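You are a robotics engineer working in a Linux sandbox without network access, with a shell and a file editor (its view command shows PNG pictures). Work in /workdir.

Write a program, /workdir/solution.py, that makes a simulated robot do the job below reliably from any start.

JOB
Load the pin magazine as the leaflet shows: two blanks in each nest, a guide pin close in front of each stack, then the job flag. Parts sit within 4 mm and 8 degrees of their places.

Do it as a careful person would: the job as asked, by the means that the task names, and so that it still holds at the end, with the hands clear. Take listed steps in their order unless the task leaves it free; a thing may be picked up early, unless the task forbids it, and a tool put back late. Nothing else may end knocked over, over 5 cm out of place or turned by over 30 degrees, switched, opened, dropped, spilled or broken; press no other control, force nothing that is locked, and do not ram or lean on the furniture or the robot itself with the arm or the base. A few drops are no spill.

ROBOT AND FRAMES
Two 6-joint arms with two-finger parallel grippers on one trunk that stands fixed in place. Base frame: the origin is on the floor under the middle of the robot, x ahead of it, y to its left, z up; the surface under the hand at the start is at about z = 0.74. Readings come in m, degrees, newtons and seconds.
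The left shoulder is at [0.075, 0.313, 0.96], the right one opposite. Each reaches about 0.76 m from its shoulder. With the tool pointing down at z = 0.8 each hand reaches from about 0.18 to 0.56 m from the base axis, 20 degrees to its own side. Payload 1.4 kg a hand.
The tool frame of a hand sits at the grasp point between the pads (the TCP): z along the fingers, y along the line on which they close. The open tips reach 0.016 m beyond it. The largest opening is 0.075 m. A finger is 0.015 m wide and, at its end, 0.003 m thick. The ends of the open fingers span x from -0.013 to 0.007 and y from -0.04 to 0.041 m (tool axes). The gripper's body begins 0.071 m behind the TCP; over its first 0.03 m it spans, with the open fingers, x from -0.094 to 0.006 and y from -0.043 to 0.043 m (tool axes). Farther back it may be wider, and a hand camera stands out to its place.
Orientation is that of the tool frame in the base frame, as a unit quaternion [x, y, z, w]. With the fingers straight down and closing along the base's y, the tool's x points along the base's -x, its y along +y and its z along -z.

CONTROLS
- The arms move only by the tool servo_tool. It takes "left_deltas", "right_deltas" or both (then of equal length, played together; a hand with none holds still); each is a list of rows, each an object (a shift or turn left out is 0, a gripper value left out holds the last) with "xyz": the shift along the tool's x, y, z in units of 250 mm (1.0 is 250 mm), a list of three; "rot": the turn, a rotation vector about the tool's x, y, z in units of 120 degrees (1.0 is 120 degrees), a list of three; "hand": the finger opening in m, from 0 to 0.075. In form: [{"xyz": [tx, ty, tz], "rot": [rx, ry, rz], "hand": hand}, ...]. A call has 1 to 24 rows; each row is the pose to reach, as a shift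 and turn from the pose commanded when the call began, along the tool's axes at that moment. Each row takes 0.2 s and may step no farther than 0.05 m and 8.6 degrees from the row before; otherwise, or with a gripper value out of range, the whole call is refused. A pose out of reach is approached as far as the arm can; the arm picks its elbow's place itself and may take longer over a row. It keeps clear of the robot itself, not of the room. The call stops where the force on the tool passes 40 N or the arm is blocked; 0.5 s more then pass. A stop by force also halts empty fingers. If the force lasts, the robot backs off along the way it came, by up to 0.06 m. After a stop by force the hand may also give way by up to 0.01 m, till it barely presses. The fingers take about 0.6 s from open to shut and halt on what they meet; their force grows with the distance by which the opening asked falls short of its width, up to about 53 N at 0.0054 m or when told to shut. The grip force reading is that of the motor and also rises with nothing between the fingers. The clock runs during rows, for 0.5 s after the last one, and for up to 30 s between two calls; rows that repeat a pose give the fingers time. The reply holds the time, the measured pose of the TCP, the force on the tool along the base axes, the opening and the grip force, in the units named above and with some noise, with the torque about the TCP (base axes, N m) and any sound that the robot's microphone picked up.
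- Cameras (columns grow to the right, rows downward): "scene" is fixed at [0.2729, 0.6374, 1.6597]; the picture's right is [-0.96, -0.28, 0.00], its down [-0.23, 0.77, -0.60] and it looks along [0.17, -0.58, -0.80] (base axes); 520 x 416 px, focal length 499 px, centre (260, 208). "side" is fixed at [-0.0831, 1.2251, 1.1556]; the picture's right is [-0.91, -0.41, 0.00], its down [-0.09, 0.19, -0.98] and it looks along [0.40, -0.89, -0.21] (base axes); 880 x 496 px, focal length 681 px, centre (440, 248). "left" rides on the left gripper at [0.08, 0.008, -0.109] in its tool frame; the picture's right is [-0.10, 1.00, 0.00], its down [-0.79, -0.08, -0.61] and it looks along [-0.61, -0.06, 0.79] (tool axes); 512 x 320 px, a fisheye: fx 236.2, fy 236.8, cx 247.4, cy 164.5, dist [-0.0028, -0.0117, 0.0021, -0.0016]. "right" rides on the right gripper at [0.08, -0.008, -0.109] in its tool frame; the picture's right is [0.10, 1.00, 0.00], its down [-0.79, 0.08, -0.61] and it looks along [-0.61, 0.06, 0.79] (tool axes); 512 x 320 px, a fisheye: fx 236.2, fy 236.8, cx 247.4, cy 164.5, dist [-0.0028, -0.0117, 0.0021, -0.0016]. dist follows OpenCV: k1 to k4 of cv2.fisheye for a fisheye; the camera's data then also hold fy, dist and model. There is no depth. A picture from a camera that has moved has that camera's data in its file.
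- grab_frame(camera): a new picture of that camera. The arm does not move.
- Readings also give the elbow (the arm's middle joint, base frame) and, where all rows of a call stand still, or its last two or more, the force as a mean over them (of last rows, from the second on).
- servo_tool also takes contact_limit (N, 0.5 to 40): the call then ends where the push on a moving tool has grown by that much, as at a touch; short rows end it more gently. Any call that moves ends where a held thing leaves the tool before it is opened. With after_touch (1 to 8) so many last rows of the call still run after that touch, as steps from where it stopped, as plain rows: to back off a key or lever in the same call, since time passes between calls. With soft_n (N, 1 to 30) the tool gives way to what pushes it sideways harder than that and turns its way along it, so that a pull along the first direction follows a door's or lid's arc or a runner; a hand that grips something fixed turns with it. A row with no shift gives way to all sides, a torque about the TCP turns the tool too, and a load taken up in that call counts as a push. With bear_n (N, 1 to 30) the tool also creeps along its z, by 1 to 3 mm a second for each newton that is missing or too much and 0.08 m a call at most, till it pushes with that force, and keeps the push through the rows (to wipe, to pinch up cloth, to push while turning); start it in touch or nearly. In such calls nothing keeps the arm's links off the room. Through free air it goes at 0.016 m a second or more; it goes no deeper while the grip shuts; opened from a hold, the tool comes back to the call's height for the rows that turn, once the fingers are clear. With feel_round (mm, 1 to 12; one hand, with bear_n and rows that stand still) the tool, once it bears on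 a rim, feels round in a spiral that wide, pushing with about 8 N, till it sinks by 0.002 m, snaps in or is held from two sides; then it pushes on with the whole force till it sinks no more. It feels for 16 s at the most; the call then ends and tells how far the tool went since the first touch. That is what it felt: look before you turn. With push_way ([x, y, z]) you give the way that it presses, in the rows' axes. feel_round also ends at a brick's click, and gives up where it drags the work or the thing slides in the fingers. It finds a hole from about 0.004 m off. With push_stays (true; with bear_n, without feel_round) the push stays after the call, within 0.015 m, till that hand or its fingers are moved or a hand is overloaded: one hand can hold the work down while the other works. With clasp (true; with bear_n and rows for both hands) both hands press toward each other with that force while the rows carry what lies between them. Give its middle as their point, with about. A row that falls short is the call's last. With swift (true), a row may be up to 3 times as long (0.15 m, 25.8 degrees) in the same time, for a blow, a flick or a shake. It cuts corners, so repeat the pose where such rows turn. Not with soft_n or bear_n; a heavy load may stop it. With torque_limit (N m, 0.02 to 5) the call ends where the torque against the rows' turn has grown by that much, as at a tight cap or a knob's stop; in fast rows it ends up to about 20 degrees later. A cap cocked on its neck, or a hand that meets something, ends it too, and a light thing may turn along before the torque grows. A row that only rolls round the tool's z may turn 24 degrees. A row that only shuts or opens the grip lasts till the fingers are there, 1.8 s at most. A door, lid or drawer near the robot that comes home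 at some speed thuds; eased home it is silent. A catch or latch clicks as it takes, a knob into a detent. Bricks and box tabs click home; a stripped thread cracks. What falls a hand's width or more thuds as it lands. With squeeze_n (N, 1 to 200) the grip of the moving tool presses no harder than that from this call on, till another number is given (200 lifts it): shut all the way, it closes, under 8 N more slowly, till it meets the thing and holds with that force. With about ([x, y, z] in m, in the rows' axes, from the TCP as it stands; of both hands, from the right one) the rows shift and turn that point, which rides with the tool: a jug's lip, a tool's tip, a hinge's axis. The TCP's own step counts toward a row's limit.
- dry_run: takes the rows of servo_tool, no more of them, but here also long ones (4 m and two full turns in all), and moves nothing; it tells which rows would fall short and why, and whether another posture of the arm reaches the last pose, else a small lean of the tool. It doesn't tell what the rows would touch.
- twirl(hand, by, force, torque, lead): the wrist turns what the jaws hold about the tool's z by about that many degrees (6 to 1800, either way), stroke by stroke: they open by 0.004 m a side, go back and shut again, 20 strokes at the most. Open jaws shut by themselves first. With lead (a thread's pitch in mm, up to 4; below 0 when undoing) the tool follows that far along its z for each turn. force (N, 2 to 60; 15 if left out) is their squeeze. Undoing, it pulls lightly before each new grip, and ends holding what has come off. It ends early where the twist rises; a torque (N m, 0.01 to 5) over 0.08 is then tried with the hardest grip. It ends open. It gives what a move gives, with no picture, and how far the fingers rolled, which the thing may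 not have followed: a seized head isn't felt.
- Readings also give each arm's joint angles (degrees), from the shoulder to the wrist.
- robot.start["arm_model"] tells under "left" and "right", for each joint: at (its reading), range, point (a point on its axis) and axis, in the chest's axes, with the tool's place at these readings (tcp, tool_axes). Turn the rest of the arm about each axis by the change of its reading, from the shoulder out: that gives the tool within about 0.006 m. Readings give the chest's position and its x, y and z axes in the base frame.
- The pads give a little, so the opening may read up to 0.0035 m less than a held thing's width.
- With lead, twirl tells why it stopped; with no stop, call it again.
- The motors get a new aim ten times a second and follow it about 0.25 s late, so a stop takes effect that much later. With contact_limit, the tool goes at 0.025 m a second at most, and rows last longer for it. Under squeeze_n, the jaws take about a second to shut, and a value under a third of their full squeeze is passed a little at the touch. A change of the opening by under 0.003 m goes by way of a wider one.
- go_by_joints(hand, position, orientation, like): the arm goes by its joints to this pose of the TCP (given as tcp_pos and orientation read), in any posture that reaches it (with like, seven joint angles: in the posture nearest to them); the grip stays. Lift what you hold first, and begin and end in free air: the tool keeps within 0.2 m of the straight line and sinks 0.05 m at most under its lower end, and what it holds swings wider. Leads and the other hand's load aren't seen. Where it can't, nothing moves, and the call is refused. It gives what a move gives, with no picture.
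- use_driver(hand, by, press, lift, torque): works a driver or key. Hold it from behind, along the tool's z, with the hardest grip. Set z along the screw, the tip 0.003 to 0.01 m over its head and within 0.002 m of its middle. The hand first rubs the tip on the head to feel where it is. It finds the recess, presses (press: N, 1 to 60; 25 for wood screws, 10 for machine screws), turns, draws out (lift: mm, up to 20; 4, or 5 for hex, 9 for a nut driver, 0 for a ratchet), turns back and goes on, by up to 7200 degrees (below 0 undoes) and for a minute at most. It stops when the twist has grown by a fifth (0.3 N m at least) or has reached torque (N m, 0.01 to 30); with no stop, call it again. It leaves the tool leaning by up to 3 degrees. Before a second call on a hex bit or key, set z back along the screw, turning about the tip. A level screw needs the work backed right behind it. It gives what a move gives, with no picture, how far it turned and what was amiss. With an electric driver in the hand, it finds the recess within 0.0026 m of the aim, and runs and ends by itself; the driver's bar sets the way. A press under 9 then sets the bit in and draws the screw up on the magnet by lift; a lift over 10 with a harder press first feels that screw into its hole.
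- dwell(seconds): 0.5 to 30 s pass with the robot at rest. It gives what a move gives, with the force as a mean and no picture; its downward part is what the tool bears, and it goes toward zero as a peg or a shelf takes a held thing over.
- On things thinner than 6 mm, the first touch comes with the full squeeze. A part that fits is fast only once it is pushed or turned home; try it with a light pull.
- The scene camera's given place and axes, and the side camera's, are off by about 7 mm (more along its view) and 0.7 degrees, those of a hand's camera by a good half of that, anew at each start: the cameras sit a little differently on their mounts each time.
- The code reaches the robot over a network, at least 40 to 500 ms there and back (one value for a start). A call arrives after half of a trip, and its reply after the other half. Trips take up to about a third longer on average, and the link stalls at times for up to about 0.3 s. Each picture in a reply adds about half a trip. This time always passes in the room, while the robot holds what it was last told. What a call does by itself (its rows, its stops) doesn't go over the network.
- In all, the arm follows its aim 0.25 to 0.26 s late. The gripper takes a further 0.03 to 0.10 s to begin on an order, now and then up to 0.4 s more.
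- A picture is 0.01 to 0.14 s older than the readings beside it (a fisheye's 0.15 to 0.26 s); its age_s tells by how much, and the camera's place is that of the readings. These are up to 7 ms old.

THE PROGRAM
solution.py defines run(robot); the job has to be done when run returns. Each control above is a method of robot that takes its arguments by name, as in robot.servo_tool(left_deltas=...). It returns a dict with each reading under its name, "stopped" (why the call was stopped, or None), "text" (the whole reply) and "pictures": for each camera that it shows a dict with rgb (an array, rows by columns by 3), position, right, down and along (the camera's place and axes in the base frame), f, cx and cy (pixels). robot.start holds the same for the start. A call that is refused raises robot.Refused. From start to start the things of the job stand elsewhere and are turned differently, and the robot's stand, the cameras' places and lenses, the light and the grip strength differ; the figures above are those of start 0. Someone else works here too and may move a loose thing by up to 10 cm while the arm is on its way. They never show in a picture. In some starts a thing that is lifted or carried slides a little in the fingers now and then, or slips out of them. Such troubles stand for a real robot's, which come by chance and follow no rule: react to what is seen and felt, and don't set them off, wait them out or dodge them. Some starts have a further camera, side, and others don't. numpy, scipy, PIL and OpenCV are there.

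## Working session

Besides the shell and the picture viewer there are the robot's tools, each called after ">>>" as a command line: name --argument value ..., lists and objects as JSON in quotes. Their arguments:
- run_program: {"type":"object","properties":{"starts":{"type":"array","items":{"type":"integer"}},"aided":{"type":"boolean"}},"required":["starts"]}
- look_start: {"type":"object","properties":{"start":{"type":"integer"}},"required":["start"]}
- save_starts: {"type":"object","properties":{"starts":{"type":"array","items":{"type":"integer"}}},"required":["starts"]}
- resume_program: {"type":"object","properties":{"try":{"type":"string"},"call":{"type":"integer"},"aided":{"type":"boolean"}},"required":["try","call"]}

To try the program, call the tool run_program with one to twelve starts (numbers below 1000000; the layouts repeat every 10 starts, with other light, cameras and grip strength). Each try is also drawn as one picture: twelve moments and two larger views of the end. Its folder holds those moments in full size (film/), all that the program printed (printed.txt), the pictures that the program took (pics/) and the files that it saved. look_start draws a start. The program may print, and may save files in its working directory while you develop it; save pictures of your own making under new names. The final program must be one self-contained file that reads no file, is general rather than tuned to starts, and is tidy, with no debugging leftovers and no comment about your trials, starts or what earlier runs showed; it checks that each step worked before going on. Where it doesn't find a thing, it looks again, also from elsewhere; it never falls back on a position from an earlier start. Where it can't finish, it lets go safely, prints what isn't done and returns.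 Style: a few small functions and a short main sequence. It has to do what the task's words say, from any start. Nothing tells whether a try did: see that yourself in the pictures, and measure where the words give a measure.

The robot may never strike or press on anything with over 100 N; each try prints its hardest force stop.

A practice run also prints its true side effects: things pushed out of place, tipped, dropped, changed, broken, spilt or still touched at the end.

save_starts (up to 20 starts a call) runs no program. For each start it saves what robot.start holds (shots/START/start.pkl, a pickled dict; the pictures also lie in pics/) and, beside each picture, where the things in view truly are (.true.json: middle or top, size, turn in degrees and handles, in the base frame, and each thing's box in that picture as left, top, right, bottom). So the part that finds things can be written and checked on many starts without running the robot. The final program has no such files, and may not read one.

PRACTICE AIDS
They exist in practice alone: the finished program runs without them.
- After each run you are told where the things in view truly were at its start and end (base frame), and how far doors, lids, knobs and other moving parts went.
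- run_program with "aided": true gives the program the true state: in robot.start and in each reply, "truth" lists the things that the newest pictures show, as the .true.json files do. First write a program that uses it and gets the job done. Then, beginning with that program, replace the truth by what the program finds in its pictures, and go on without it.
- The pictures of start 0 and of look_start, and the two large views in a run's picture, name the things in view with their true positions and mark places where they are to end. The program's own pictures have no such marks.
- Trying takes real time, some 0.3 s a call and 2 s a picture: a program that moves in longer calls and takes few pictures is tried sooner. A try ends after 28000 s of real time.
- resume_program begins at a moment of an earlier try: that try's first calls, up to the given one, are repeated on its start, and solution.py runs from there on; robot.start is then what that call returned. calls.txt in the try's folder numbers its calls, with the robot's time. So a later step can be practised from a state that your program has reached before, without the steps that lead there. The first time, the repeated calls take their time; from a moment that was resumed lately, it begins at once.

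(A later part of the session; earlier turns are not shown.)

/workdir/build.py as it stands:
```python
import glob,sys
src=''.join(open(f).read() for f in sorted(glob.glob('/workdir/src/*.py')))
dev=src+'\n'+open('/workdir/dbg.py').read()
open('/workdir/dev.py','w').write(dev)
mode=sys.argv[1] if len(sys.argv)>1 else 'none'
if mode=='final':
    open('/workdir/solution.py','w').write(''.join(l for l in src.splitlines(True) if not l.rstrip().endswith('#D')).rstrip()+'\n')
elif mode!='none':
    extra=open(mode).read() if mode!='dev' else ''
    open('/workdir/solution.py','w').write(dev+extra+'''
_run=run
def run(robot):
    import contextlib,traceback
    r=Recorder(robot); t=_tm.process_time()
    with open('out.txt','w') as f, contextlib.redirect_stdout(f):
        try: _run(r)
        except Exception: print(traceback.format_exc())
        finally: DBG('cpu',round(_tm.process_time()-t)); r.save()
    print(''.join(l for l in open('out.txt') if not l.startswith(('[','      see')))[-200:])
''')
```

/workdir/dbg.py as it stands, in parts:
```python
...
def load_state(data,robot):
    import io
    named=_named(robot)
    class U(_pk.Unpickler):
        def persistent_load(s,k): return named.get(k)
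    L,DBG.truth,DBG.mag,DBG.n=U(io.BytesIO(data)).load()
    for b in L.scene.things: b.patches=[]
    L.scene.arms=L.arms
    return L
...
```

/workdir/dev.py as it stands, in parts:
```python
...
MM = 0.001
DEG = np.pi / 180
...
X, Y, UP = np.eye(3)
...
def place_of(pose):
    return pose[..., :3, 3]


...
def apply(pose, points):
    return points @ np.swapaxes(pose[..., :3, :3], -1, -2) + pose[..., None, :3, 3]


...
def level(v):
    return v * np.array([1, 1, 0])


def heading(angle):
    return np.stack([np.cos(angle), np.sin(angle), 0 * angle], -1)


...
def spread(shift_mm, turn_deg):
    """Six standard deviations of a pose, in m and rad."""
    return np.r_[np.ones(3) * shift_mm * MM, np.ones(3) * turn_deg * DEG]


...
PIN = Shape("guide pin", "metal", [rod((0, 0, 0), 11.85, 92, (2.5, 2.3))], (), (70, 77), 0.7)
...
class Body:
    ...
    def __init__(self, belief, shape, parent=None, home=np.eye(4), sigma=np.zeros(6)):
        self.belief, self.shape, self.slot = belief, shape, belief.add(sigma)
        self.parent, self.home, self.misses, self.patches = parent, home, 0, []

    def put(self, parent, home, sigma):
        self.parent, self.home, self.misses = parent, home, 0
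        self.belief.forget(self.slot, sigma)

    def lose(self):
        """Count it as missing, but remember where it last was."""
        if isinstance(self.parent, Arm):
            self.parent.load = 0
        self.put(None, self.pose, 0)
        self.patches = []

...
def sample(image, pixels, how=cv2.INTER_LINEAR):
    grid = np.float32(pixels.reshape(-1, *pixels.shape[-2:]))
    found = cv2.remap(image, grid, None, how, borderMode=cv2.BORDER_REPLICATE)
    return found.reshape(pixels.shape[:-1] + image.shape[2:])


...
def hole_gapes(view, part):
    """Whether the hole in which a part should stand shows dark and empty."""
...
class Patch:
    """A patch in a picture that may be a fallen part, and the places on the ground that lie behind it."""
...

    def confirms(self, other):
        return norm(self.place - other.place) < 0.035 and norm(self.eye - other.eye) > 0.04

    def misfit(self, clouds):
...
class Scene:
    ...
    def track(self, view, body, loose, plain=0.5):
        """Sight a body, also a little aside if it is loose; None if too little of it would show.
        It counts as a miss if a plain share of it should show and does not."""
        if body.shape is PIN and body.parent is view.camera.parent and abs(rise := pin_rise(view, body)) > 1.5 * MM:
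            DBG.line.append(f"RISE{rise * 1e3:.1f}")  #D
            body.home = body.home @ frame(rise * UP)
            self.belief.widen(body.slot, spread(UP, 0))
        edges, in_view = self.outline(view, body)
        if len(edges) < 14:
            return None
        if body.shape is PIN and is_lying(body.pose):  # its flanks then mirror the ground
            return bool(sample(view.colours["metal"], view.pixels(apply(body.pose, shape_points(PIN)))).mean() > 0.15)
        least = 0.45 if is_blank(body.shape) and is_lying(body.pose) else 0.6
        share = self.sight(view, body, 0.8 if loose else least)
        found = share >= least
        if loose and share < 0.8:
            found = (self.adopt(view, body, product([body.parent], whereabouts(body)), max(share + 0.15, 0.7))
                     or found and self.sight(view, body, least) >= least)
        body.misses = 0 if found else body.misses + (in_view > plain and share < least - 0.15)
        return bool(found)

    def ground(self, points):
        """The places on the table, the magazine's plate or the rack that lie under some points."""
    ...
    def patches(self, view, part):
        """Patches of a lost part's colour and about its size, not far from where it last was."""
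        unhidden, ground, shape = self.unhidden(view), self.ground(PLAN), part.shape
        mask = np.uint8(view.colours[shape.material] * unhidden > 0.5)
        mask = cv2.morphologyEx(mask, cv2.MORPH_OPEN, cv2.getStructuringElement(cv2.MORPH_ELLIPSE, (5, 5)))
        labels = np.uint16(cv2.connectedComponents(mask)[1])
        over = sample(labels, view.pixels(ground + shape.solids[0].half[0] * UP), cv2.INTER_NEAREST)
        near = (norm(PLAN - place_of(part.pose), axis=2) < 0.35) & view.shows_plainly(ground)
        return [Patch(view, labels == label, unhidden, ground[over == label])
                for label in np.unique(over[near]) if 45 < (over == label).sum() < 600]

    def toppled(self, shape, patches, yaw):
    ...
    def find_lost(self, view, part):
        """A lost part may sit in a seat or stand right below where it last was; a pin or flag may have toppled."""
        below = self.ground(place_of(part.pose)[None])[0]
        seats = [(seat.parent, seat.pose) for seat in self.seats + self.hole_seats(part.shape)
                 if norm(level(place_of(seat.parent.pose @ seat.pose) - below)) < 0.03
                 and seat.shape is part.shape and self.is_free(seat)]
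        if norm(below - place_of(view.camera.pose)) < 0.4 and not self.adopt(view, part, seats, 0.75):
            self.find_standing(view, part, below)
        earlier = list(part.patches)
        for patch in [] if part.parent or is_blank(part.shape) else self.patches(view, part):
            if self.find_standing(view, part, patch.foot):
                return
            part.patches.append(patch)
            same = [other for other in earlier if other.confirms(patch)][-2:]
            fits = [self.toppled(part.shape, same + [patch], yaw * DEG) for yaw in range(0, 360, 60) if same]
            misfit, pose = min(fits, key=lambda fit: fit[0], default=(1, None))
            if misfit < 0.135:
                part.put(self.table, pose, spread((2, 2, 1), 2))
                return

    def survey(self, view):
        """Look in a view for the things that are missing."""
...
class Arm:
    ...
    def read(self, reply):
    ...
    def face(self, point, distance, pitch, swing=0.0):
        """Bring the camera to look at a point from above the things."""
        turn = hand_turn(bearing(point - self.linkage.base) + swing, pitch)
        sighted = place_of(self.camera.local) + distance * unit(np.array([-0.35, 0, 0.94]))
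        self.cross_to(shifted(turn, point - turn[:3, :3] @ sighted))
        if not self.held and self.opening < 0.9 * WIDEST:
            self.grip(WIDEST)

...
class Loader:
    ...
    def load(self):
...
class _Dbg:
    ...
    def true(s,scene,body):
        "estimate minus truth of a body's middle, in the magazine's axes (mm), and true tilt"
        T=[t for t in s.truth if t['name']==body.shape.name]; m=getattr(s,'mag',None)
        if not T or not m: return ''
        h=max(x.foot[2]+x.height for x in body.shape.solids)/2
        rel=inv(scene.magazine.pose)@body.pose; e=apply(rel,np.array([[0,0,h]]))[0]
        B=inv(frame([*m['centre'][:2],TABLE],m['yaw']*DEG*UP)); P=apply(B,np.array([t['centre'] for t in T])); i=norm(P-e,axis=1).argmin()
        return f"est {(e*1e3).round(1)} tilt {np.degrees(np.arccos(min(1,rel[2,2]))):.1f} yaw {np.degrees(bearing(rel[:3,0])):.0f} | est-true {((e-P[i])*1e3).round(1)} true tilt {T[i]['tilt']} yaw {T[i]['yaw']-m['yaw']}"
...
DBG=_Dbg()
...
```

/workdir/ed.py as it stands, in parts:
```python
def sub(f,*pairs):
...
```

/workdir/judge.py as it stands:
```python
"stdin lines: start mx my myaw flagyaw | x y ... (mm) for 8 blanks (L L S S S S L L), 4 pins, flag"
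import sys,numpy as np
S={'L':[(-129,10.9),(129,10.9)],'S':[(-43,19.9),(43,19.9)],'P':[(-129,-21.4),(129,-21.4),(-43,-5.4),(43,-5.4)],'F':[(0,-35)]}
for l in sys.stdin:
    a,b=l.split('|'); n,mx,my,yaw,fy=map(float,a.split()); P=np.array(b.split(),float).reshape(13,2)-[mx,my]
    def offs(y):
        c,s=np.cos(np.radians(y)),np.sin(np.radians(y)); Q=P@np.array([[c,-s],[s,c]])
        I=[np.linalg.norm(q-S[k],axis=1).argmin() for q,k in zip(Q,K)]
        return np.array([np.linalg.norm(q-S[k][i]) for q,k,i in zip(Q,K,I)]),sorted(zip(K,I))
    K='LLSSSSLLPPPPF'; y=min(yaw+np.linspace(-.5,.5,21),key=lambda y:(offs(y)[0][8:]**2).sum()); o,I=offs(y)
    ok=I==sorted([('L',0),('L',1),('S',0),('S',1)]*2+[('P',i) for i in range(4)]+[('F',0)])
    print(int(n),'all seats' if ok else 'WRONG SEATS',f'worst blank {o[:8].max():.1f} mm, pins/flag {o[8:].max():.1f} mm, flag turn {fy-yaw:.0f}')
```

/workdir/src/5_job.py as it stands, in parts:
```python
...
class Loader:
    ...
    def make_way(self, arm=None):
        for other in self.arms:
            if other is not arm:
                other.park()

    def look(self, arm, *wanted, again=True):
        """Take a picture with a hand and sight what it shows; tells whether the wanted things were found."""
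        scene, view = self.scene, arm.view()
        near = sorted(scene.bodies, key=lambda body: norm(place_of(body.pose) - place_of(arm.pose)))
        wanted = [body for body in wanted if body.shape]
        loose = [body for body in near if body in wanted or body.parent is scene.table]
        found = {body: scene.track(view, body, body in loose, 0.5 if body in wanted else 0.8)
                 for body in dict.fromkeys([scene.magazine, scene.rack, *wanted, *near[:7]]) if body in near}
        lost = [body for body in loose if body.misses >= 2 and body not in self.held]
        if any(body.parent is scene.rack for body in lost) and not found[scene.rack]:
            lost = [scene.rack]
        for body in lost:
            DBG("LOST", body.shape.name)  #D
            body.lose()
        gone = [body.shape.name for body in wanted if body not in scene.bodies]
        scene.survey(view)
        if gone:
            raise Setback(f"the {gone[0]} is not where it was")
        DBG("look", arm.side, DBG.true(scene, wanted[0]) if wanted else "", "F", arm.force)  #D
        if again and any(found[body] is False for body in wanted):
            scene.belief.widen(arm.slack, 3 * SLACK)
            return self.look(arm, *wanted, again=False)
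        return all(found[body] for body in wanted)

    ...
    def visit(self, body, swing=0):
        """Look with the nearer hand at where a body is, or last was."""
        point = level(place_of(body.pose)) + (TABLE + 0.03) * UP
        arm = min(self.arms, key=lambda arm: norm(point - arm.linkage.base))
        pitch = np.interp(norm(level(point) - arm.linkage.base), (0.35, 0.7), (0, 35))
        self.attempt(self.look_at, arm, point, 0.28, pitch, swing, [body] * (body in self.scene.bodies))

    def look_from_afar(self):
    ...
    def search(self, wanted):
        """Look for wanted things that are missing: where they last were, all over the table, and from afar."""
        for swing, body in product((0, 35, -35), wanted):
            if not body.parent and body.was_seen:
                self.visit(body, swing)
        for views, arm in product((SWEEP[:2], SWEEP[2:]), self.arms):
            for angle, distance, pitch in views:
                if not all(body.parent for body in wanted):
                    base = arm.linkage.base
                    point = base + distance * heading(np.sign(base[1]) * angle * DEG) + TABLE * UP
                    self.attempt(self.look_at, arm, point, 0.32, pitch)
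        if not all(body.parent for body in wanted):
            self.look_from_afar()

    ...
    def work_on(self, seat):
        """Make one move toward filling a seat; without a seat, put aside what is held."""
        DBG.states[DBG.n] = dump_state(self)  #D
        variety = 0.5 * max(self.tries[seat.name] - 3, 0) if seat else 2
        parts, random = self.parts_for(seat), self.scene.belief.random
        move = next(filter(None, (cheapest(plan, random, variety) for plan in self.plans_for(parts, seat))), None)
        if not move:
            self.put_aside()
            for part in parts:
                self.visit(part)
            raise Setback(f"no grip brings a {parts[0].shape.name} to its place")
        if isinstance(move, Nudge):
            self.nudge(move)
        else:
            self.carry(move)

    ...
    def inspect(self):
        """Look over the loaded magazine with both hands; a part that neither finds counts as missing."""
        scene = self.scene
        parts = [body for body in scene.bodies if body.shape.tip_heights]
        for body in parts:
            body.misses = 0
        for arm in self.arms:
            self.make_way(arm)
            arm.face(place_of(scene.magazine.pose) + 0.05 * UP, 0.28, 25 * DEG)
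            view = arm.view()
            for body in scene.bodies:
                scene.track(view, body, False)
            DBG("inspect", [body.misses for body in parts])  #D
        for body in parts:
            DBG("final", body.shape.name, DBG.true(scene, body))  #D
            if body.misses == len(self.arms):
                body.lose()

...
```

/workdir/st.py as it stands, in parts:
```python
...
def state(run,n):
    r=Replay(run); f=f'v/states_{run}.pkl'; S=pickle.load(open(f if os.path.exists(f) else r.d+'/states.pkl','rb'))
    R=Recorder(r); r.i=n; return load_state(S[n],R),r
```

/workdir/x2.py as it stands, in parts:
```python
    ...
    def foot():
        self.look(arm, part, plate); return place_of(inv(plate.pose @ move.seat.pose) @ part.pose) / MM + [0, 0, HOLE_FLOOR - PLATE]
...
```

```bash
cd /workdir && cp -r src src_v9 && cat ed.py && cat > /tmp/e1.py <<'E'
from ed import sub
sub(2, '''        self.parent, self.home, self.misses, self.patches = parent, home, 0, []
''', '''        self.parent, self.home, self.misses = parent, home, 0
        self.patches, self.leads = [], []  # what may be the lost thing, and what was taken for it
''')
sub(2, '''        found = share >= least
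        if loose and share < 0.8:
''', '''        found = share >= least
        if body.shape is PIN and body.parent is self.magazine and not found and not hole_gapes(view, body):
            return None  # against its stack a pin may barely show
        if loose and share < 0.8:
''')
sub(2, '''        return [Patch(view, labels == label, unhidden, ground[over == label])
                for label in np.unique(over[near]) if 45 < (over == label).sum() < 600]
''', '''        patches = [Patch(view, labels == label, unhidden, ground[over == label])
                   for label in np.unique(over[near]) if 45 < (over == label).sum() < 600]
        patches.sort(key=lambda patch: norm(patch.place - place_of(part.pose)))
        return [patch for patch in patches if sum(map(patch.is_near, part.leads)) < 2]
''')
sub(2, '''        """Patches of a lost part's colour and about its size, not far from where it last was."""''',
 '''        """Patches of a lost part's colour and size near where it last was, unless they have misled twice."""''')
sub(2, '''    def confirms(self, other):
        return norm(self.place - other.place) < 0.035 and norm(self.eye - other.eye) > 0.04
''', '''    def is_near(self, other):
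        return norm(self.place - other.place) < 0.035

    def confirms(self, other):
        return self.is_near(other) and norm(self.eye - other.eye) > 0.04
''')
sub(2, '''                part.put(self.table, pose, spread((2, 2, 1), 2))
                return
''', '''                part.put(self.table, pose, spread((2, 2, 1), 2))
                part.leads.append(patch)
                return
''')
sub(5, '''        if not all(body.parent for body in wanted):
            self.look_from_afar()
''', '''        if not all(body.parent for body in wanted):
            self.look_from_afar()
        for body in self.scene.missing:
            body.leads.clear()
''')
sub(5, '''            for part in parts:
                self.visit(part)
            raise''', '''            for part in parts:
                self.visit(part)
                if part.leads:
                    part.lose()
            raise''')
sub(5, ('''        """Look over the loaded magazine with both hands''', '''                body.lose()
'''), '''        """Look over the loaded magazine with both hands; a part that one misses and neither finds is lost."""
        scene, found = self.scene, []
        parts = [body for body in scene.bodies if body.shape.tip_heights]
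        for body in parts:
            body.misses = 0
        for arm in self.arms:
            self.make_way(arm)
            arm.face(place_of(scene.magazine.pose) + 0.05 * UP, 0.28, 25 * DEG)
            view = arm.view()
            found += [body for body in scene.bodies if scene.track(view, body, False)]
            DBG("inspect", [body.misses for body in parts])  #D
        for body in parts:
            DBG("final", body.shape.name, DBG.true(scene, body))  #D
            if body.misses and body not in found:
                body.lose()
''')
E
PYTHONPATH=. python /tmp/e1.py && diff src_v9/5_job.py src/5_job.py; cat x8.py; cat pas.py | head -40
```

```text
def sub(f,*pairs):
    import glob
    p=glob.glob(f'/workdir/src/{f}_*.py')[0] if isinstance(f,int) else f
    s=open(p).read()
    for a,b in zip(pairs[::2],pairs[1::2]):
        if isinstance(a,tuple):
            assert s.count(a[0])==1,(a[0],s.count(a[0])); i=s.index(a[0]); j=s.index(a[1],i+1) if a[1] else len(s); s=s[:i]+b+s[j:]
        else:
            assert s.count(a)==1,(a,s.count(a)); s=s.replace(a,b)
    open(p,'w').write(s)
103a104,105
>         for body in self.scene.missing:
>             body.leads.clear()
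294a297,298
>                 if part.leads:
>                     part.lose()
315,316c319,320
<         """Look over the loaded magazine with both hands; a part that neither finds counts as missing."""
<         scene = self.scene
---
>         """Look over the loaded magazine with both hands; a part that one misses and neither finds is lost."""
>         scene, found = self.scene, []
324,325c328
<             for body in scene.bodies:
<                 scene.track(view, body, False)
---
>             found += [body for body in scene.bodies if scene.track(view, body, False)]
329c332,333
<             if body.misses == len(self.arms):
---
>             if body.misses and body not in found:
>                 body.lose()

_bring=Loader.bring; _dropped=Counter(); _send=Arm.send; TRIES=9
def bring(self, move, stand_off, hover):
    arm=move.arm; name=move.seat.name; rnd=self.rnd
    if not _dropped[name] and 'free' not in name:
        _dropped[name]+=1
        if rnd.random()<SHARE[is_blank(move.part.shape)]:
            calls=[]
            def send(s,aims,**hand):
                calls.append(1)
                if len(calls)<3: return _send(s,aims,**hand)
                Arm.send=_send; k=int(rnd.integers(0,min(len(aims)-2,20))); chunk=np.array((aims+aims[-1:]*3)[:k+3])
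                rows=[{"xyz":(t[:3]/.25).tolist(),"rot":(t[3:]/(120*DEG)).tolist()} for t in twist_of(inv(s.aim)@chunk)]
                rows[k]['hand']=s.opening+.005
                s.read(s.robot.servo_tool(**{f'{s.side}_deltas':rows})); s.aim=chunk[-1]
                DBG('DROP',name,k,len(aims),place_of(s.pose)*1e3)
                raise Setback('dropped')
            Arm.send=send
    try: _bring(self,move,stand_off,hover)
    finally: Arm.send=_send
Loader.bring=bring
SHARE=(.4,1)
def run(robot):
    L=Loader(robot); L.rnd=np.random.default_rng(int(robot.start['pictures']['left']['rgb'].sum())); L.get_bearings()
    for _ in range(3):
        L.load()
        if not L.open_seats(): break
        s=L.open_seats()[0]; DBG('SETBACK GAVE UP',s.name)
        L.scene.seats=[x for x in L.scene.seats if x is not s and not('lower' in s.name and x.name==s.name.replace('lower','upper'))]
    L.finish()
"passive replay of the carries of a run with the present vision: pas.py run [kind] [verbose]"
from st import *
import re,io,contextlib
def carry(run,n,end,mv):
    L,r=state(run,n); sc=L.scene; out=[]
    seat=next((s for s in sc.seats if s.name==mv),None)
    if not seat or L.held: return out
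    f=f'v/mv_{run}_{n}.pkl'
    if not os.path.exists(f):
        m=cheapest(L.moves_for(L.parts_for(seat),seat),sc.belief.random,0); pickle.dump((L.arms.index(m.arm),sc.things.index(m.part),m.grip,m.start),open(f,'wb'))
    a,p,grip,start=pickle.load(open(f,'rb')); arm,part=L.arms[a],sc.things[p]
    part.put(part.parent,start,.6*looseness(part,start)); phase=0
    for i in range(n,end):
        name,k,rep=r.log[i]
        if name=='grab_frame':
            if k['camera']!=arm.side: break
            r.i=DBG.n=i; f=io.StringIO()
            try:
                with contextlib.redirect_stdout(f): L.look(arm,part,*[seat.parent]*(phase==1),again=False)
            except Setback as e: print(i+1,e); break
            t=f.getvalue(); m=re.search(r'est-true \[(.*?)\]',t)
            if m: out.append((i+1,phase,np.array(m[1].split(),float),t,(inv(sc.magazine.pose)@arm.pose)[:3,1]))
        else:
            for x in L.arms:
                if f'{x.side}_deltas' in k or k.get('hand')==x.side: x.read(rep)
            if rep['stopped']: break
            h=k.get(f'{arm.side}_deltas',[{}])[0].get('hand')
            if h==0 and phase==0:
                play = twist_of(inv(arm.pose) @ part.pose @ grip) * [1, 0, 1, 0, 1, 0]; phase=1
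                part.put(arm, frame(play[:3], play[3:]) @ inv(grip), spread((1.2, 0.5, 1.2), (0.4, 0.8, 0.4)))
            elif h and phase==1: break
    return out
if __name__=='__main__':
  for run in sys.argv[1].split(','):
    M=re.findall(r'\[(\d+)\] MOVE (.*?) (?:left|right)',open(glob.glob(f'runs/*{run}')[0]+'/out.txt').read()) if (glob:=__import__('glob')) else 0
    for (n,mv),(e,_) in zip(M,M[1:]+[(len(Replay(run).log),0)]):
        if len(sys.argv)>2 and sys.argv[2] not in mv: continue
        o=[x for x in carry(run,int(n),min(int(e),int(n)+60),mv) if x[1]==1]
        if not o: continue
        E=np.array([[x[2]@np.cross(x[4],UP),x[2]@x[4],x[2][2]] for x in o]); sh=[float(re.search(r'(?:gu|jo|la|sm)!?([0-9.]+)',x[3])[1]) for x in o]
```

```bash
cd /workdir && python - <<'E'
from ed import sub
sub(5,'''                body.lose()
                body.lose()
''','''                body.lose()
''')
sub('/workdir/dbg.py','for b in L.scene.things: b.patches=[]','for b in L.scene.things: b.patches=[]; b.leads=[]')
E
python build.py dev && export OMP_NUM_THREADS=1 OPENBLAS_NUM_THREADS=1 && cat > t43.py <<'E'
from fall import *
import glob
# passive: inspect views of old runs with the new rule; hole ratios of seated pins
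def ratio(view, part):
    plate = part.parent.shape.solids[0]
    mouth = level(place_of(part.home)) + (plate.foot[2] + plate.height) * UP
    points = np.vstack([mouth, mouth + 11 * MM * heading(np.arange(0, 360, 30) * DEG)])
    pixels = view.pixels(apply(part.parent.pose, points))
    shades = sample(view.image, pixels).mean(-1) + 5
    return shades[0]/np.percentile(shades[1:], 18) if sample(view.beside_hand, pixels)[0] > 0.5 else np.nan
DBG.quiet=True
for d in sorted(glob.glob('runs/036_*')+glob.glob('runs/038_*')+glob.glob('runs/033_start8[0-35-9]')):
    run=d[5:]; S=pickle.load(open(d+'/states.pkl','rb')); n=max(S)
    try: L,r=state(run,n)
    except Exception as e: print(run,repr(e)[:60]); continue
    sc=L.scene; R=[]
    for i in range(n,len(r.log)):
        name,k,rep=r.log[i]
        if name=='grab_frame':
            if k['camera'] in('left','right') and i>len(r.log)-16:
                r.i=i; arm=L.arms[k['camera']=='right']; v=arm.view(); sc.track(v,sc.magazine,True)
                R+=[ratio(v,b) for b in sc.bodies if b.shape is PIN and b.parent is sc.magazine]
        else:
            for x in L.arms:
                if f'{x.side}_deltas' in k or k.get('hand')==x.side: x.read(rep)
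    print(run,np.sort(R)[:4].round(2))
E
python t43.py
```

```text
033_start80 [1.02 1.1  1.2  1.26]
033_start81 [0.83 1.04 1.06 1.33]
033_start82 [0.82 0.86 0.93 1.01]
033_start83 [0.67 1.01 1.03 1.23]
033_start85 [0.79 0.87 0.98 1.07]
033_start86 [0.42 0.44 0.76 0.83]
033_start87 [0.8  0.87 0.99 1.09]
033_start88 [0.49 0.75 0.93 0.96]
033_start89 [0.72 0.85 0.87 1.02]
036_start100 [0.8  0.96 0.97 1.24]
036_start101 [0.65 0.75 1.07 1.08]
036_start102 [0.33 0.68 0.74 0.86]
036_start103 [0.77 0.87 0.89 1.03]
036_start104 [0.86 1.02 1.02 1.18]
036_start105 [0.86 0.88 1.12 1.13]
036_start106 [0.78 0.82 0.88 0.93]
036_start107 [0.84 0.87 1.07 1.33]
036_start108 [0.7  0.76 0.94 0.99]
036_start109 [0.75 0.84 0.86 0.91]
038_start1 []
038_start22 []
038_start3 []
038_start7 []
```

>>> run_program --starts '[110,111,112,113,114,115,116,117,118,119]'

```text
start 110: the program ran to its end; ended at 692 s after 401 calls; force stops 0; side effects: none; picture: runs/040_start110/film.png
truly, at the start (base frame, m): pin magazine middle [0.453, 0.08, 0.789], turned -69.0 degrees; large blank middle [0.347, -0.154, 0.756], turned -89.0 degrees; large blank middle [0.539, -0.378, 0.756], turned 132.0 degrees; small blank middle [0.431, -0.25, 0.756], turned -41.0 degrees; small blank middle [0.661, -0.157, 0.756], turned 79.0 degrees; small blank middle [0.532, -0.142, 0.756], turned 10.0 degrees; small blank middle [0.337, -0.222, 0.756], turned -26.0 degrees; large blank middle [0.651, -0.268, 0.756], turned -142.0 degrees; large blank middle [0.518, -0.238, 0.756], turned 46.0 degrees; guide pin middle [0.578, 0.416, 0.792], turned -121.0 degrees; guide pin middle [0.555, 0.377, 0.792], turned -121.0 degrees; guide pin middle [0.532, 0.338, 0.792], turned -121.0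 degrees; guide pin middle [0.621, 0.39, 0.792], turned -121.0 degrees; job flag middle [0.574, 0.313, 0.781], turned -121.0 degrees; pin rack middle [0.576, 0.364, 0.753], turned -121.0 degrees
truly, at the end (base frame, m): pin magazine middle [0.453, 0.08, 0.789], turned -69.0 degrees; large blank middle [0.51, -0.036, 0.812], turned -50.0 degrees; large blank middle [0.416, 0.204, 0.78], turned 174.0 degrees; small blank middle [0.487, 0.047, 0.812], turned 20.0 degrees; small blank middle [0.487, 0.048, 0.78], turned 100.0 degrees; small blank middle [0.456, 0.128, 0.78], turned 31.0 degrees; small blank middle [0.455, 0.128, 0.812], turned 65.0 degrees; large blank middle [0.51, -0.036, 0.78], turned -121.0 degrees; large blank middle [0.416, 0.205, 0.812], turned 47.0 degrees; guide pin middle [0.463, 0.039, 0.792], turned -109.0 degrees; guide pin middle [0.432, 0.118, 0.792], turned -108.0 degrees; guide pin middle [0.48, -0.048, 0.792], turned -108.0 degrees; guide pin middle [0.386, 0.193, 0.792], turned -109.0 degrees; job flag middle [0.42, 0.068, 0.781], turned -68.0 degrees
Setback: the large blank is not where it was.
The magazine is loaded.

start 111: the program ran to its end; ended at 642 s after 384 calls; force stops 0; side effects: none; picture: runs/040_start111/film.png
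truly, at the start (base frame, m): pin magazine middle [0.561, -0.043, 0.789], turned -76.0 degrees; large blank middle [0.421, -0.278, 0.756], turned -76.0 degrees; large blank middle [0.625, -0.492, 0.756], turned -96.0 degrees; small blank middle [0.4, -0.381, 0.756], turned -47.0 degrees; small blank middle [0.642, -0.267, 0.756], turned -78.0 degrees; small blank middle [0.561, -0.324, 0.756], turned 21.0 degrees; small blank middle [0.462, -0.473, 0.756], turned -41.0 degrees; large blank middle [0.728, -0.387, 0.756], turned 9.0 degrees; large blank middle [0.57, -0.406, 0.756], turned 20.0 degrees; guide pin middle [0.448, 0.353, 0.792], turned -121.0 degrees; guide pin middle [0.425, 0.314, 0.792], turned -121.0 degrees; guide pin middle [0.402, 0.276, 0.792], turned -121.0 degrees; guide pin middle [0.491, 0.327, 0.792], turned -121.0 degrees; job flag middle [0.444, 0.25, 0.781], turned -121.0 degrees; pin rack middle [0.446, 0.301, 0.753], turned -121.0 degrees
truly, at the end (base frame, m): pin magazine middle [0.561, -0.043, 0.789], turned -76.0 degrees; large blank middle [0.54, 0.085, 0.812], turned -111.0 degrees; large blank middle [0.54, 0.085, 0.78], turned -51.0 degrees; small blank middle [0.591, -0.08, 0.812], turned 27.0 degrees; small blank middle [0.591, -0.08, 0.78], turned -70.0 degrees; small blank middle [0.569, 0.003, 0.812], turned 36.0 degrees; small blank middle [0.57, 0.004, 0.78], turned -6.0 degrees; large blank middle [0.603, -0.165, 0.812], turned 24.0 degrees; large blank middle [0.603, -0.166, 0.78], turned 45.0 degrees; guide pin middle [0.545, -0.003, 0.792], turned -125.0 degrees; guide pin middle [0.508, 0.077, 0.792], turned -106.0 degrees; guide pin middle [0.572, -0.173, 0.792], turned -166.0 degrees; guide pin middle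 [0.566, -0.086, 0.792], turned -146.0 degrees; job flag middle [0.527, -0.052, 0.781], turned -76.0 degrees
The magazine is loaded.

start 112: the program ran to its end; ended at 980 s after 459 calls; force stops 0; side effects: none; picture: runs/040_start112/film.png
truly, at the start (base frame, m): pin magazine middle [0.461, -0.067, 0.789], turned -160.0 degrees; large blank middle [0.657, -0.24, 0.756], turned -127.0 degrees; large blank middle [0.614, -0.502, 0.756], turned -57.0 degrees; small blank middle [0.485, -0.282, 0.756], turned -143.0 degrees; small blank middle [0.7, -0.329, 0.756], turned -69.0 degrees; small blank middle [0.551, -0.226, 0.756], turned -48.0 degrees; small blank middle [0.538, -0.425, 0.756], turned -48.0 degrees; large blank middle [0.705, -0.412, 0.756], turned 3.0 degrees; large blank middle [0.621, -0.4, 0.756], turned 32.0 degrees; guide pin middle [0.426, 0.29, 0.792], turned -56.0 degrees; guide pin middle [0.451, 0.252, 0.792], turned -56.0 degrees; guide pin middle [0.476, 0.215, 0.792], turned -56.0 degrees; guide pin middle [0.468, 0.318, 0.792], turned -56.0 degrees; job flag middle [0.518, 0.243, 0.781], turned -56.0 degrees; pin rack middle [0.472, 0.266, 0.753], turned -56.0 degrees
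truly, at the end (base frame, m): pin magazine middle [0.461, -0.067, 0.789], turned -160.0 degrees; large blank middle [0.586, -0.032, 0.812], turned -128.0 degrees; large blank middle [0.344, -0.123, 0.78], turned -96.0 degrees; small blank middle [0.509, -0.07, 0.78], turned -32.0 degrees; small blank middle [0.428, -0.101, 0.812], turned -129.0 degrees; small blank middle [0.509, -0.071, 0.812], turned -27.0 degrees; small blank middle [0.428, -0.101, 0.78], turned -18.0 degrees; large blank middle [0.344, -0.123, 0.812], turned -36.0 degrees; large blank middle [0.586, -0.033, 0.78], turned 54.0 degrees; guide pin middle [0.333, -0.093, 0.792], turned -129.0 degrees; guide pin middle [0.5, -0.047, 0.792], turned -120.0 degrees; guide pin middle [0.419, -0.077, 0.792], turned -119.0 degrees; guide pin middle [0.575, -0.002, 0.792], turned -129.0 degrees; job flag middle [0.449, -0.035, 0.781], turned -159.0 degrees
The magazine is loaded.

start 113: the program ran to its end; ended at 1055 s after 478 calls; force stops 0; side effects: none; picture: runs/040_start113/film.png
truly, at the start (base frame, m): pin magazine middle [0.53, 0.138, 0.789], turned -8.0 degrees; large blank middle [0.42, 0.013, 0.756], turned -98.0 degrees; large blank middle [0.67, -0.292, 0.756], turned -72.0 degrees; small blank middle [0.437, -0.08, 0.756], turned 37.0 degrees; small blank middle [0.719, -0.105, 0.756], turned -70.0 degrees; small blank middle [0.639, -0.06, 0.756], turned -24.0 degrees; small blank middle [0.486, -0.289, 0.756], turned 41.0 degrees; large blank middle [0.705, -0.209, 0.756], turned 21.0 degrees; large blank middle [0.525, -0.116, 0.756], turned 17.0 degrees; guide pin middle [0.5, 0.541, 0.792], turned -102.0 degrees; guide pin middle [0.49, 0.497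, 0.792], turned -102.0 degrees; guide pin middle [0.481, 0.453, 0.792], turned -102.0 degrees; guide pin middle [0.549, 0.53, 0.792], turned -102.0 degrees; job flag middle [0.53, 0.442, 0.781], turned -102.0 degrees; pin rack middle [0.515, 0.492, 0.753], turned -102.0 degrees
truly, at the end (base frame, m): pin magazine middle [0.53, 0.138, 0.789], turned -8.0 degrees; large blank middle [0.404, 0.168, 0.78], turned -58.0 degrees; large blank middle [0.405, 0.166, 0.812], turned 9.0 degrees; small blank middle [0.49, 0.164, 0.812], turned 88.0 degrees; small blank middle [0.576, 0.151, 0.78], turned -9.0 degrees; small blank middle [0.491, 0.163, 0.78], turned 37.0 degrees; small blank middle [0.576, 0.152, 0.812], turned 142.0 degrees; large blank middle [0.659, 0.131, 0.812], turned 121.0 degrees; large blank middle [0.661, 0.13, 0.78], turned 37.0 degrees; guide pin middle [0.572, 0.127, 0.792], turned 142.0 degrees; guide pin middle [0.487, 0.139, 0.792], turned -68.0 degrees; guide pin middle [0.655, 0.099, 0.792], turned 152.0 degrees; guide pin middle [0.399, 0.135, 0.792], turned -67.0 degrees; job flag middle [0.525, 0.104, 0.781], turned -8.0 degrees
Setback: the large blank is not where it was.
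The magazine is loaded.

start 114: the program ran to its end; ended at 756 s after 441 calls; force stops 0; side effects: none; picture: runs/040_start114/film.png
truly, at the start (base frame, m): pin magazine middle [0.531, -0.073, 0.789], turned -72.0 degrees; large blank middle [0.506, -0.316, 0.756], turned -86.0 degrees; large blank middle [0.696, -0.495, 0.756], turned -178.0 degrees; small blank middle [0.433, -0.359, 0.756], turned -63.0 degrees; small blank middle [0.717, -0.265, 0.756], turned -21.0 degrees; small blank middle [0.732, -0.188, 0.756], turned -44.0 degrees; small blank middle [0.523, -0.412, 0.756], turned -21.0 degrees; large blank middle [0.797, -0.378, 0.756], turned 13.0 degrees; large blank middle [0.687, -0.419, 0.756], turned 16.0 degrees; guide pin middle [0.466, 0.303, 0.792], turned -100.0 degrees; guide pin middle [0.458, 0.259, 0.792], turned -100.0 degrees; guide pin middle [0.45, 0.214, 0.792], turned -100.0 degrees; guide pin middle [0.515, 0.294, 0.792], turned -100.0 degrees; job flag middle [0.499, 0.205, 0.781], turned -100.0 degrees; pin rack middle [0.482, 0.254, 0.753], turned -100.0 degrees
truly, at the end (base frame, m): pin magazine middle [0.531, -0.073, 0.789], turned -72.0 degrees; large blank middle [0.501, 0.053, 0.78], turned -65.0 degrees; large blank middle [0.501, 0.053, 0.812], turned -140.0 degrees; small blank middle [0.563, -0.108, 0.78], turned -5.0 degrees; small blank middle [0.536, -0.026, 0.812], turned -13.0 degrees; small blank middle [0.563, -0.108, 0.812], turned -56.0 degrees; small blank middle [0.536, -0.026, 0.78], turned 7.0 degrees; large blank middle [0.582, -0.192, 0.812], turned 52.0 degrees; large blank middle [0.582, -0.193, 0.78], turned 65.0 degrees; guide pin middle [0.512, -0.034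, 0.792], turned -92.0 degrees; guide pin middle [0.47, 0.042, 0.792], turned -72.0 degrees; guide pin middle [0.551, -0.202, 0.792], turned -131.0 degrees; guide pin middle [0.539, -0.116, 0.792], turned -102.0 degrees; job flag middle [0.498, -0.085, 0.781], turned -71.0 degrees
t arm stopped: stopped in row 8 (left hand): the held thing left the tool; the commanded pose is now the measured one.
Setback: the guide pin is no longer between the fingers.
The magazine is loaded.

start 115: the program ran to its end; ended at 782 s after 440 calls; force stops 0; side effects: none; picture: runs/040_start115/film.png
truly, at the start (base frame, m): pin magazine middle [0.533, 0.086, 0.789], turned -31.0 degrees; large blank middle [0.545, -0.142, 0.756], turned -91.0 degrees; large blank middle [0.642, -0.412, 0.756], turned -124.0 degrees; small blank middle [0.439, -0.232, 0.756], turned 47.0 degrees; small blank middle [0.681, -0.096, 0.756], turned -21.0 degrees; small blank middle [0.571, -0.253, 0.756], turned -42.0 degrees; small blank middle [0.403, -0.3, 0.756], turned -18.0 degrees; large blank middle [0.751, -0.213, 0.756], turned 11.0 degrees; large blank middle [0.659, -0.314, 0.756], turned 41.0 degrees; guide pin middle [0.494, 0.42, 0.792], turned -73.0 degrees; guide pin middle [0.507, 0.377, 0.792], turned -73.0 degrees; guide pin middle [0.52, 0.334, 0.792], turned -73.0 degrees; guide pin middle [0.541, 0.434, 0.792], turned -73.0 degrees; job flag middle [0.568, 0.348, 0.781], turned -73.0 degrees; pin rack middle [0.531, 0.384, 0.753], turned -73.0 degrees
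truly, at the end (base frame, m): pin magazine middle [0.533, 0.086, 0.789], turned -31.0 degrees; large blank middle [0.428, 0.16, 0.78], turned -53.0 degrees; large blank middle [0.429, 0.16, 0.812], turned -54.0 degrees; small blank middle [0.507, 0.125, 0.812], turned 57.0 degrees; small blank middle [0.507, 0.124, 0.78], turned 19.0 degrees; small blank middle [0.581, 0.081, 0.78], turned -22.0 degrees; small blank middle [0.58, 0.081, 0.812], turned -17.0 degrees; large blank middle [0.65, 0.03, 0.812], turned 56.0 degrees; large blank middle [0.651, 0.03, 0.78], turned 92.0 degrees; guide pin middle [0.412, 0.134, 0.792], turned -41.0 degrees; guide pin middle [0.568, 0.06, 0.792], turned -50.0 degrees; guide pin middle [0.494, 0.104, 0.792], turned -19.0 degrees; guide pin middle [0.633, 0.002, 0.792], turned -160.0 degrees; job flag middle [0.515, 0.056, 0.781], turned -31.0 degrees
The magazine is loaded.

start 116: the program ran to its end; ended at 793 s after 399 calls; force stops 0; side effects: none; picture: runs/040_start116/film.png
truly, at the start (base frame, m): pin magazine middle [0.498, 0.033, 0.789], turned -108.0 degrees; large blank middle [0.392, -0.203, 0.756], turned -80.0 degrees; large blank middle [0.696, -0.389, 0.756], turned -85.0 degrees; small blank middle [0.49, -0.256, 0.756], turned -63.0 degrees; small blank middle [0.648, -0.209, 0.756], turned -56.0 degrees; small blank middle [0.579, -0.198, 0.756], turned -77.0 degrees; small blank middle [0.378, -0.277, 0.756], turned 77.0 degrees; large blank middle [0.677, -0.304, 0.756], turned 27.0 degrees; large blank middle [0.588, -0.343, 0.756], turned 13.0 degrees; guide pin middle [0.52, 0.412, 0.792], turned -98.0 degrees; guide pin middle [0.514, 0.367, 0.792], turned -98.0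 degrees; guide pin middle [0.507, 0.323, 0.792], turned -98.0 degrees; guide pin middle [0.57, 0.404, 0.792], turned -98.0 degrees; job flag middle [0.557, 0.315, 0.781], turned -98.0 degrees; pin rack middle [0.538, 0.363, 0.753], turned -98.0 degrees
truly, at the end (base frame, m): pin magazine middle [0.498, 0.033, 0.789], turned -108.0 degrees; large blank middle [0.548, 0.152, 0.78], turned -39.0 degrees; large blank middle [0.549, 0.152, 0.812], turned -82.0 degrees; small blank middle [0.504, -0.014, 0.78], turned -90.0 degrees; small blank middle [0.504, -0.014, 0.812], turned -85.0 degrees; small blank middle [0.53, 0.067, 0.812], turned -114.0 degrees; small blank middle [0.531, 0.067, 0.78], turned 118.0 degrees; large blank middle [0.469, -0.093, 0.812], turned 9.0 degrees; large blank middle [0.469, -0.094, 0.78], turned -4.0 degrees; guide pin middle [0.48, -0.007, 0.792], turned -127.0 degrees; guide pin middle [0.438, -0.084, 0.792], turned -128.0 degrees; guide pin middle [0.506, 0.075, 0.792], turned -118.0 degrees; guide pin middle [0.518, 0.162, 0.792], turned -128.0 degrees; job flag middle [0.465, 0.043, 0.781], turned -108.0 degrees
Setback: the small blank is not where it was.
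The magazine is loaded.

start 117: the program ran to its end; ended at 921 s after 528 calls; force stops 0; side effects: none; picture: runs/040_start117/film.png
truly, at the start (base frame, m): pin magazine middle [0.494, 0.183, 0.789], turned 7.0 degrees; large blank middle [0.671, -0.02, 0.756], turned -95.0 degrees; large blank middle [0.616, -0.286, 0.756], turned -92.0 degrees; small blank middle [0.462, -0.12, 0.756], turned 166.0 degrees; small blank middle [0.602, -0.006, 0.756], turned -84.0 degrees; small blank middle [0.677, -0.103, 0.756], turned -38.0 degrees; small blank middle [0.537, -0.278, 0.756], turned -20.0 degrees; large blank middle [0.732, -0.232, 0.756], turned 37.0 degrees; large blank middle [0.624, -0.194, 0.756], turned 30.0 degrees; guide pin middle [0.504, 0.473, 0.792], turned -119.0 degrees; guide pin middle [0.482, 0.434, 0.792], turned -119.0 degrees; guide pin middle [0.46, 0.395, 0.792], turned -119.0 degrees; guide pin middle [0.548, 0.449, 0.792], turned -119.0 degrees; job flag middle [0.504, 0.37, 0.781], turned -119.0 degrees; pin rack middle [0.504, 0.422, 0.753], turned -119.0 degrees
truly, at the end (base frame, m): pin magazine middle [0.494, 0.183, 0.789], turned 7.0 degrees; large blank middle [0.622, 0.208, 0.78], turned -11.0 degrees; large blank middle [0.365, 0.178, 0.812], turned 3.0 degrees; small blank middle [0.535, 0.207, 0.812], turned 132.0 degrees; small blank middle [0.535, 0.208, 0.78], turned -119.0 degrees; small blank middle [0.45, 0.197, 0.78], turned 38.0 degrees; small blank middle [0.449, 0.198, 0.812], turned 77.0 degrees; large blank middle [0.62, 0.209, 0.812], turned 34.0 degrees; large blank middle [0.365, 0.178, 0.78], turned 118.0 degrees; guide pin middle [0.452, 0.172, 0.792], turned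 136.0 degrees; guide pin middle [0.369, 0.146, 0.792], turned 137.0 degrees; guide pin middle [0.538, 0.182, 0.792], turned 147.0 degrees; guide pin middle [0.625, 0.177, 0.792], turned 156.0 degrees; job flag middle [0.498, 0.148, 0.781], turned 7.0 degrees
The magazine is loaded.

start 118: the program ran to its end; ended at 858 s after 483 calls; force stops 0; side effects: none; picture: runs/040_start118/film.png
truly, at the start (base frame, m): pin magazine middle [0.495, -0.06, 0.789], turned -153.0 degrees; large blank middle [0.385, -0.257, 0.756], turned -102.0 degrees; large blank middle [0.565, -0.432, 0.756], turned -111.0 degrees; small blank middle [0.495, -0.276, 0.756], turned 64.0 degrees; small blank middle [0.66, -0.243, 0.756], turned -37.0 degrees; small blank middle [0.555, -0.257, 0.756], turned 7.0 degrees; small blank middle [0.391, -0.338, 0.756], turned 20.0 degrees; large blank middle [0.654, -0.352, 0.756], turned -9.0 degrees; large blank middle [0.572, -0.325, 0.756], turned 1.0 degrees; guide pin middle [0.567, 0.394, 0.792], turned -101.0 degrees; guide pin middle [0.558, 0.35, 0.792], turned -101.0 degrees; guide pin middle [0.549, 0.306, 0.792], turned -101.0 degrees; guide pin middle [0.616, 0.384, 0.792], turned -101.0 degrees; job flag middle [0.598, 0.296, 0.781], turned -101.0 degrees; pin rack middle [0.582, 0.345, 0.753], turned -101.0 degrees
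truly, at the end (base frame, m): pin magazine middle [0.495, -0.06, 0.789], turned -153.0 degrees; large blank middle [0.616, -0.012, 0.78], turned -85.0 degrees; large blank middle [0.384, -0.128, 0.78], turned -154.0 degrees; small blank middle [0.465, -0.098, 0.78], turned 171.0 degrees; small blank middle [0.542, -0.059, 0.812], turned -40.0 degrees; small blank middle [0.465, -0.098, 0.812], turned 34.0 degrees; small blank middle [0.542, -0.059, 0.78], turned 17.0 degrees; large blank middle [0.615, -0.013, 0.812], turned 8.0 degrees; large blank middle [0.384, -0.128, 0.812], turned -73.0 degrees; guide pin middle [0.37, -0.099, 0.792], turned -173.0 degrees; guide pin middle [0.454, -0.075, 0.792], turned -172.0 degrees; guide pin middle [0.531, -0.036, 0.792], turned -164.0 degrees; guide pin middle [0.601, 0.016, 0.792], turned -174.0 degrees; job flag middle [0.479, -0.029, 0.781], turned -153.0 degrees
The magazine is loaded.

start 119: the program ran to its end; ended at 899 s after 440 calls; force stops 0; side effects: none; picture: runs/040_start119/film.png
truly, at the start (base frame, m): pin magazine middle [0.502, 0.037, 0.789], turned -108.0 degrees; large blank middle [0.455, -0.21, 0.756], turned 28.0 degrees; large blank middle [0.635, -0.461, 0.756], turned -90.0 degrees; small blank middle [0.499, -0.298, 0.756], turned -58.0 degrees; small blank middle [0.645, -0.298, 0.756], turned -45.0 degrees; small blank middle [0.528, -0.192, 0.756], turned 17.0 degrees; small blank middle [0.456, -0.396, 0.756], turned -32.0 degrees; large blank middle [0.738, -0.363, 0.756], turned 13.0 degrees; large blank middle [0.602, -0.382, 0.756], turned 46.0 degrees; guide pin middle [0.479, 0.376, 0.792], turned -115.0 degrees; guide pin middle [0.46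, 0.335, 0.792], turned -115.0 degrees; guide pin middle [0.441, 0.294, 0.792], turned -115.0 degrees; guide pin middle [0.524, 0.354, 0.792], turned -115.0 degrees; job flag middle [0.486, 0.273, 0.781], turned -115.0 degrees; pin rack middle [0.483, 0.324, 0.753], turned -115.0 degrees
truly, at the end (base frame, m): pin magazine middle [0.502, 0.037, 0.789], turned -108.0 degrees; large blank middle [0.553, 0.156, 0.78], turned 60.0 degrees; large blank middle [0.471, -0.09, 0.812], turned -98.0 degrees; small blank middle [0.508, -0.01, 0.78], turned -75.0 degrees; small blank middle [0.535, 0.072, 0.812], turned -66.0 degrees; small blank middle [0.533, 0.071, 0.78], turned -20.0 degrees; small blank middle [0.508, -0.01, 0.812], turned -9.0 degrees; large blank middle [0.553, 0.156, 0.812], turned 23.0 degrees; large blank middle [0.472, -0.089, 0.78], turned 38.0 degrees; guide pin middle [0.483, -0.002, 0.792], turned -148.0 degrees; guide pin middle [0.51, 0.08, 0.792], turned -138.0 degrees; guide pin middle [0.522, 0.166, 0.792], turned -139.0 degrees; guide pin middle [0.441, -0.078, 0.792], turned -147.0 degrees; job flag middle [0.469, 0.048, 0.781], turned -108.0 degrees
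The magazine is loaded.
```

```bash
cd /workdir && python judge.py <<'E'
110 453 80 -69 -68 | 510 -36 416 204 487 47 487 48 456 128 455 128 510 -36 416 205 463 39 432 118 480 -48 386 193 420 68
111 561 -43 -76 -76 | 540 85 540 85 591 -80 591 -80 569 3 570 4 603 -165 603 -166 545 -3 508 77 572 -173 566 -86 527 -52
112 461 -67 -160 -159 | 586 -32 344 -123 509 -70 428 -101 509 -71 428 -101 344 -123 586 -33 333 -93 500 -47 419 -77 575 -2 449 -35
113 530 138 -8 -8 | 404 168 405 166 490 164 576 151 491 163 576 152 659 131 661 130 572 127 487 139 655 99 399 135 525 104
114 531 -73 -72 -71 | 501 53 501 53 563 -108 536 -26 563 -108 536 -26 582 -192 582 -193 512 -34 470 42 551 -202 539 -116 498 -85
115 533 86 -31 -31 | 428 160 429 160 507 125 507 124 581 81 580 81 650 30 651 30 412 134 568 60 494 104 633 2 515 56
116 498 33 -108 -108 | 548 152 549 152 504 -14 504 -14 530 67 531 67 469 -93 469 -94 480 -7 438 -84 506 75 518 162 465 43
117 494 183 7 7 | 622 208 365 178 535 207 535 208 450 197 449 198 620 209 365 178 452 172 369 146 538 182 625 177 498 148
118 495 -60 -153 -153 | 616 -12 384 -128 465 -98 542 -59 465 -98 542 -59 615 -13 384 -128 370 -99 454 -75 531 -36 601 16 479 -29
119 502 37 -108 -108 | 553 156 471 -90 508 -10 535 72 533 71 508 -10 553 156 472 -89 483 -2 510 80 522 166 441 -78 469 48
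E
for s in 110 111 112 113 114 115 116 117 118 119; do echo == $s; grep -E "SETB|nudge |free|LOST|REPLY" runs/040_start$s/out.txt | cut -c1-110; done
```

```text
110 all seats worst blank 1.2 mm, pins/flag 1.2 mm, flag turn 1
111 all seats worst blank 0.9 mm, pins/flag 0.4 mm, flag turn 0
112 all seats worst blank 1.0 mm, pins/flag 0.9 mm, flag turn 1
113 all seats worst blank 1.9 mm, pins/flag 0.7 mm, flag turn 0
114 all seats worst blank 1.0 mm, pins/flag 1.0 mm, flag turn 1
115 all seats worst blank 1.9 mm, pins/flag 1.1 mm, flag turn 0
116 all seats worst blank 1.2 mm, pins/flag 0.8 mm, flag turn 0
117 all seats worst blank 1.8 mm, pins/flag 1.0 mm, flag turn 0
118 all seats worst blank 1.1 mm, pins/flag 0.8 mm, flag turn 0
119 all seats worst blank 1.5 mm, pins/flag 0.7 mm, flag turn 0
== 110
[36] LOST large blank
[36] SETBACK work_on the large blank is not where it was
[216] MOVE nudge left 0.8 pitch 35 roll 0 the upper blank of nest 2 spin -51 tip [-35.   -8.1  12. ] 
== 111
== 112
[29] MOVE a free spot right 4.2 pitch 35 spin -40 tip [-2.6  0.  12. ] off [0. 0. 0.]
[157] MOVE a free spot right 4.2 pitch 35 spin -40 tip [-2.6  0.  12. ] off [0. 0. 0.]
[295] MOVE nudge right 0.8 pitch 35 roll 0 the upper blank of nest 3 spin 99 tip [-1.8 36.8 12. ] 
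== 113
[32] LOST large blank
[32] SETBACK work_on the large blank is not where it was
[96] MOVE nudge left 0.9 pitch 52 roll 0 the lower blank of nest 4 spin -71 tip [ -7.  -37.7  12. ] 
[189] MOVE a free spot right 11.5 pitch 45 spin -50 tip [-1.4  0.  12. ] off [0. 0. 0.]
[244] MOVE nudge left 0.8 pitch 52 roll 0 the upper blank of nest 4 spin -91 tip [ 17.  -45.8  12. ] 
[256] MOVE nudge left 1.1 pitch 63 roll 0 the upper blank of nest 4 spin -71 tip [ 50.2 -38.2  12. ] 
== 114
[151] MOVE nudge right 16.4 pitch 78 roll -58 somewhere nearer spin 2 tip [25.7 20.3 48.8] 
[164] MOVE nudge right 15.1 pitch 78 roll -58 somewhere nearer spin -10 tip [27.5 14.8 48.8] 
[177] MOVE nudge right 12.0 pitch 78 roll 58 somewhere nearer spin -52 tip [ 20.  -26.   48.8] 
[343] REPLY {'stopped': 'stopped in row 8 (left hand): the held thing left the tool; the commanded pose is now
[343] SETBACK work_on the left arm stopped: stopped in row 8 (left hand): the held thing left the tool; the co
[344] SETBACK grip the guide pin is no longer between the fingers
== 115
== 116
[223] LOST small blank
[223] SETBACK work_on the small blank is not where it was
== 117
[85] MOVE nudge left 0.9 pitch 35 roll 0 the lower blank of nest 4 spin -76 tip [ -1.5 -39.6  12. ] 
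[129] MOVE a free spot right 5.5 pitch 35 spin -50 tip [-2.6  0.  12. ] off [0. 0. 0.]
[213] MOVE a free spot right 10.8 pitch 52 spin -50 tip [-0.5  0.  12. ] off [0. 0. 0.]
[322] MOVE a free spot left 5.5 pitch 35 spin -130 tip [-2.6  0.  12. ] off [0. 0. 0.]
== 118
[142] MOVE a free spot right 4.4 pitch 35 spin -40 tip [-2.6  0.  12. ] off [0. 0. 0.]
[229] MOVE a free spot right 4.9 pitch 35 spin -40 tip [-2.6  0.  12. ] off [0. 0. 0.]
== 119
[167] MOVE nudge left 0.8 pitch 35 roll 0 the upper blank of nest 1 spin 8 tip [-23.9  35.4  12. ] 
[234] MOVE nudge right 0.8 pitch 35 roll 0 the upper blank of nest 2 spin 58 tip [-33.7 -15.   12. ] 
[275] MOVE nudge right 0.8 pitch 35 roll 0 the upper blank of nest 3 spin 58 tip [-34.3 -13.8  12. ] 
```

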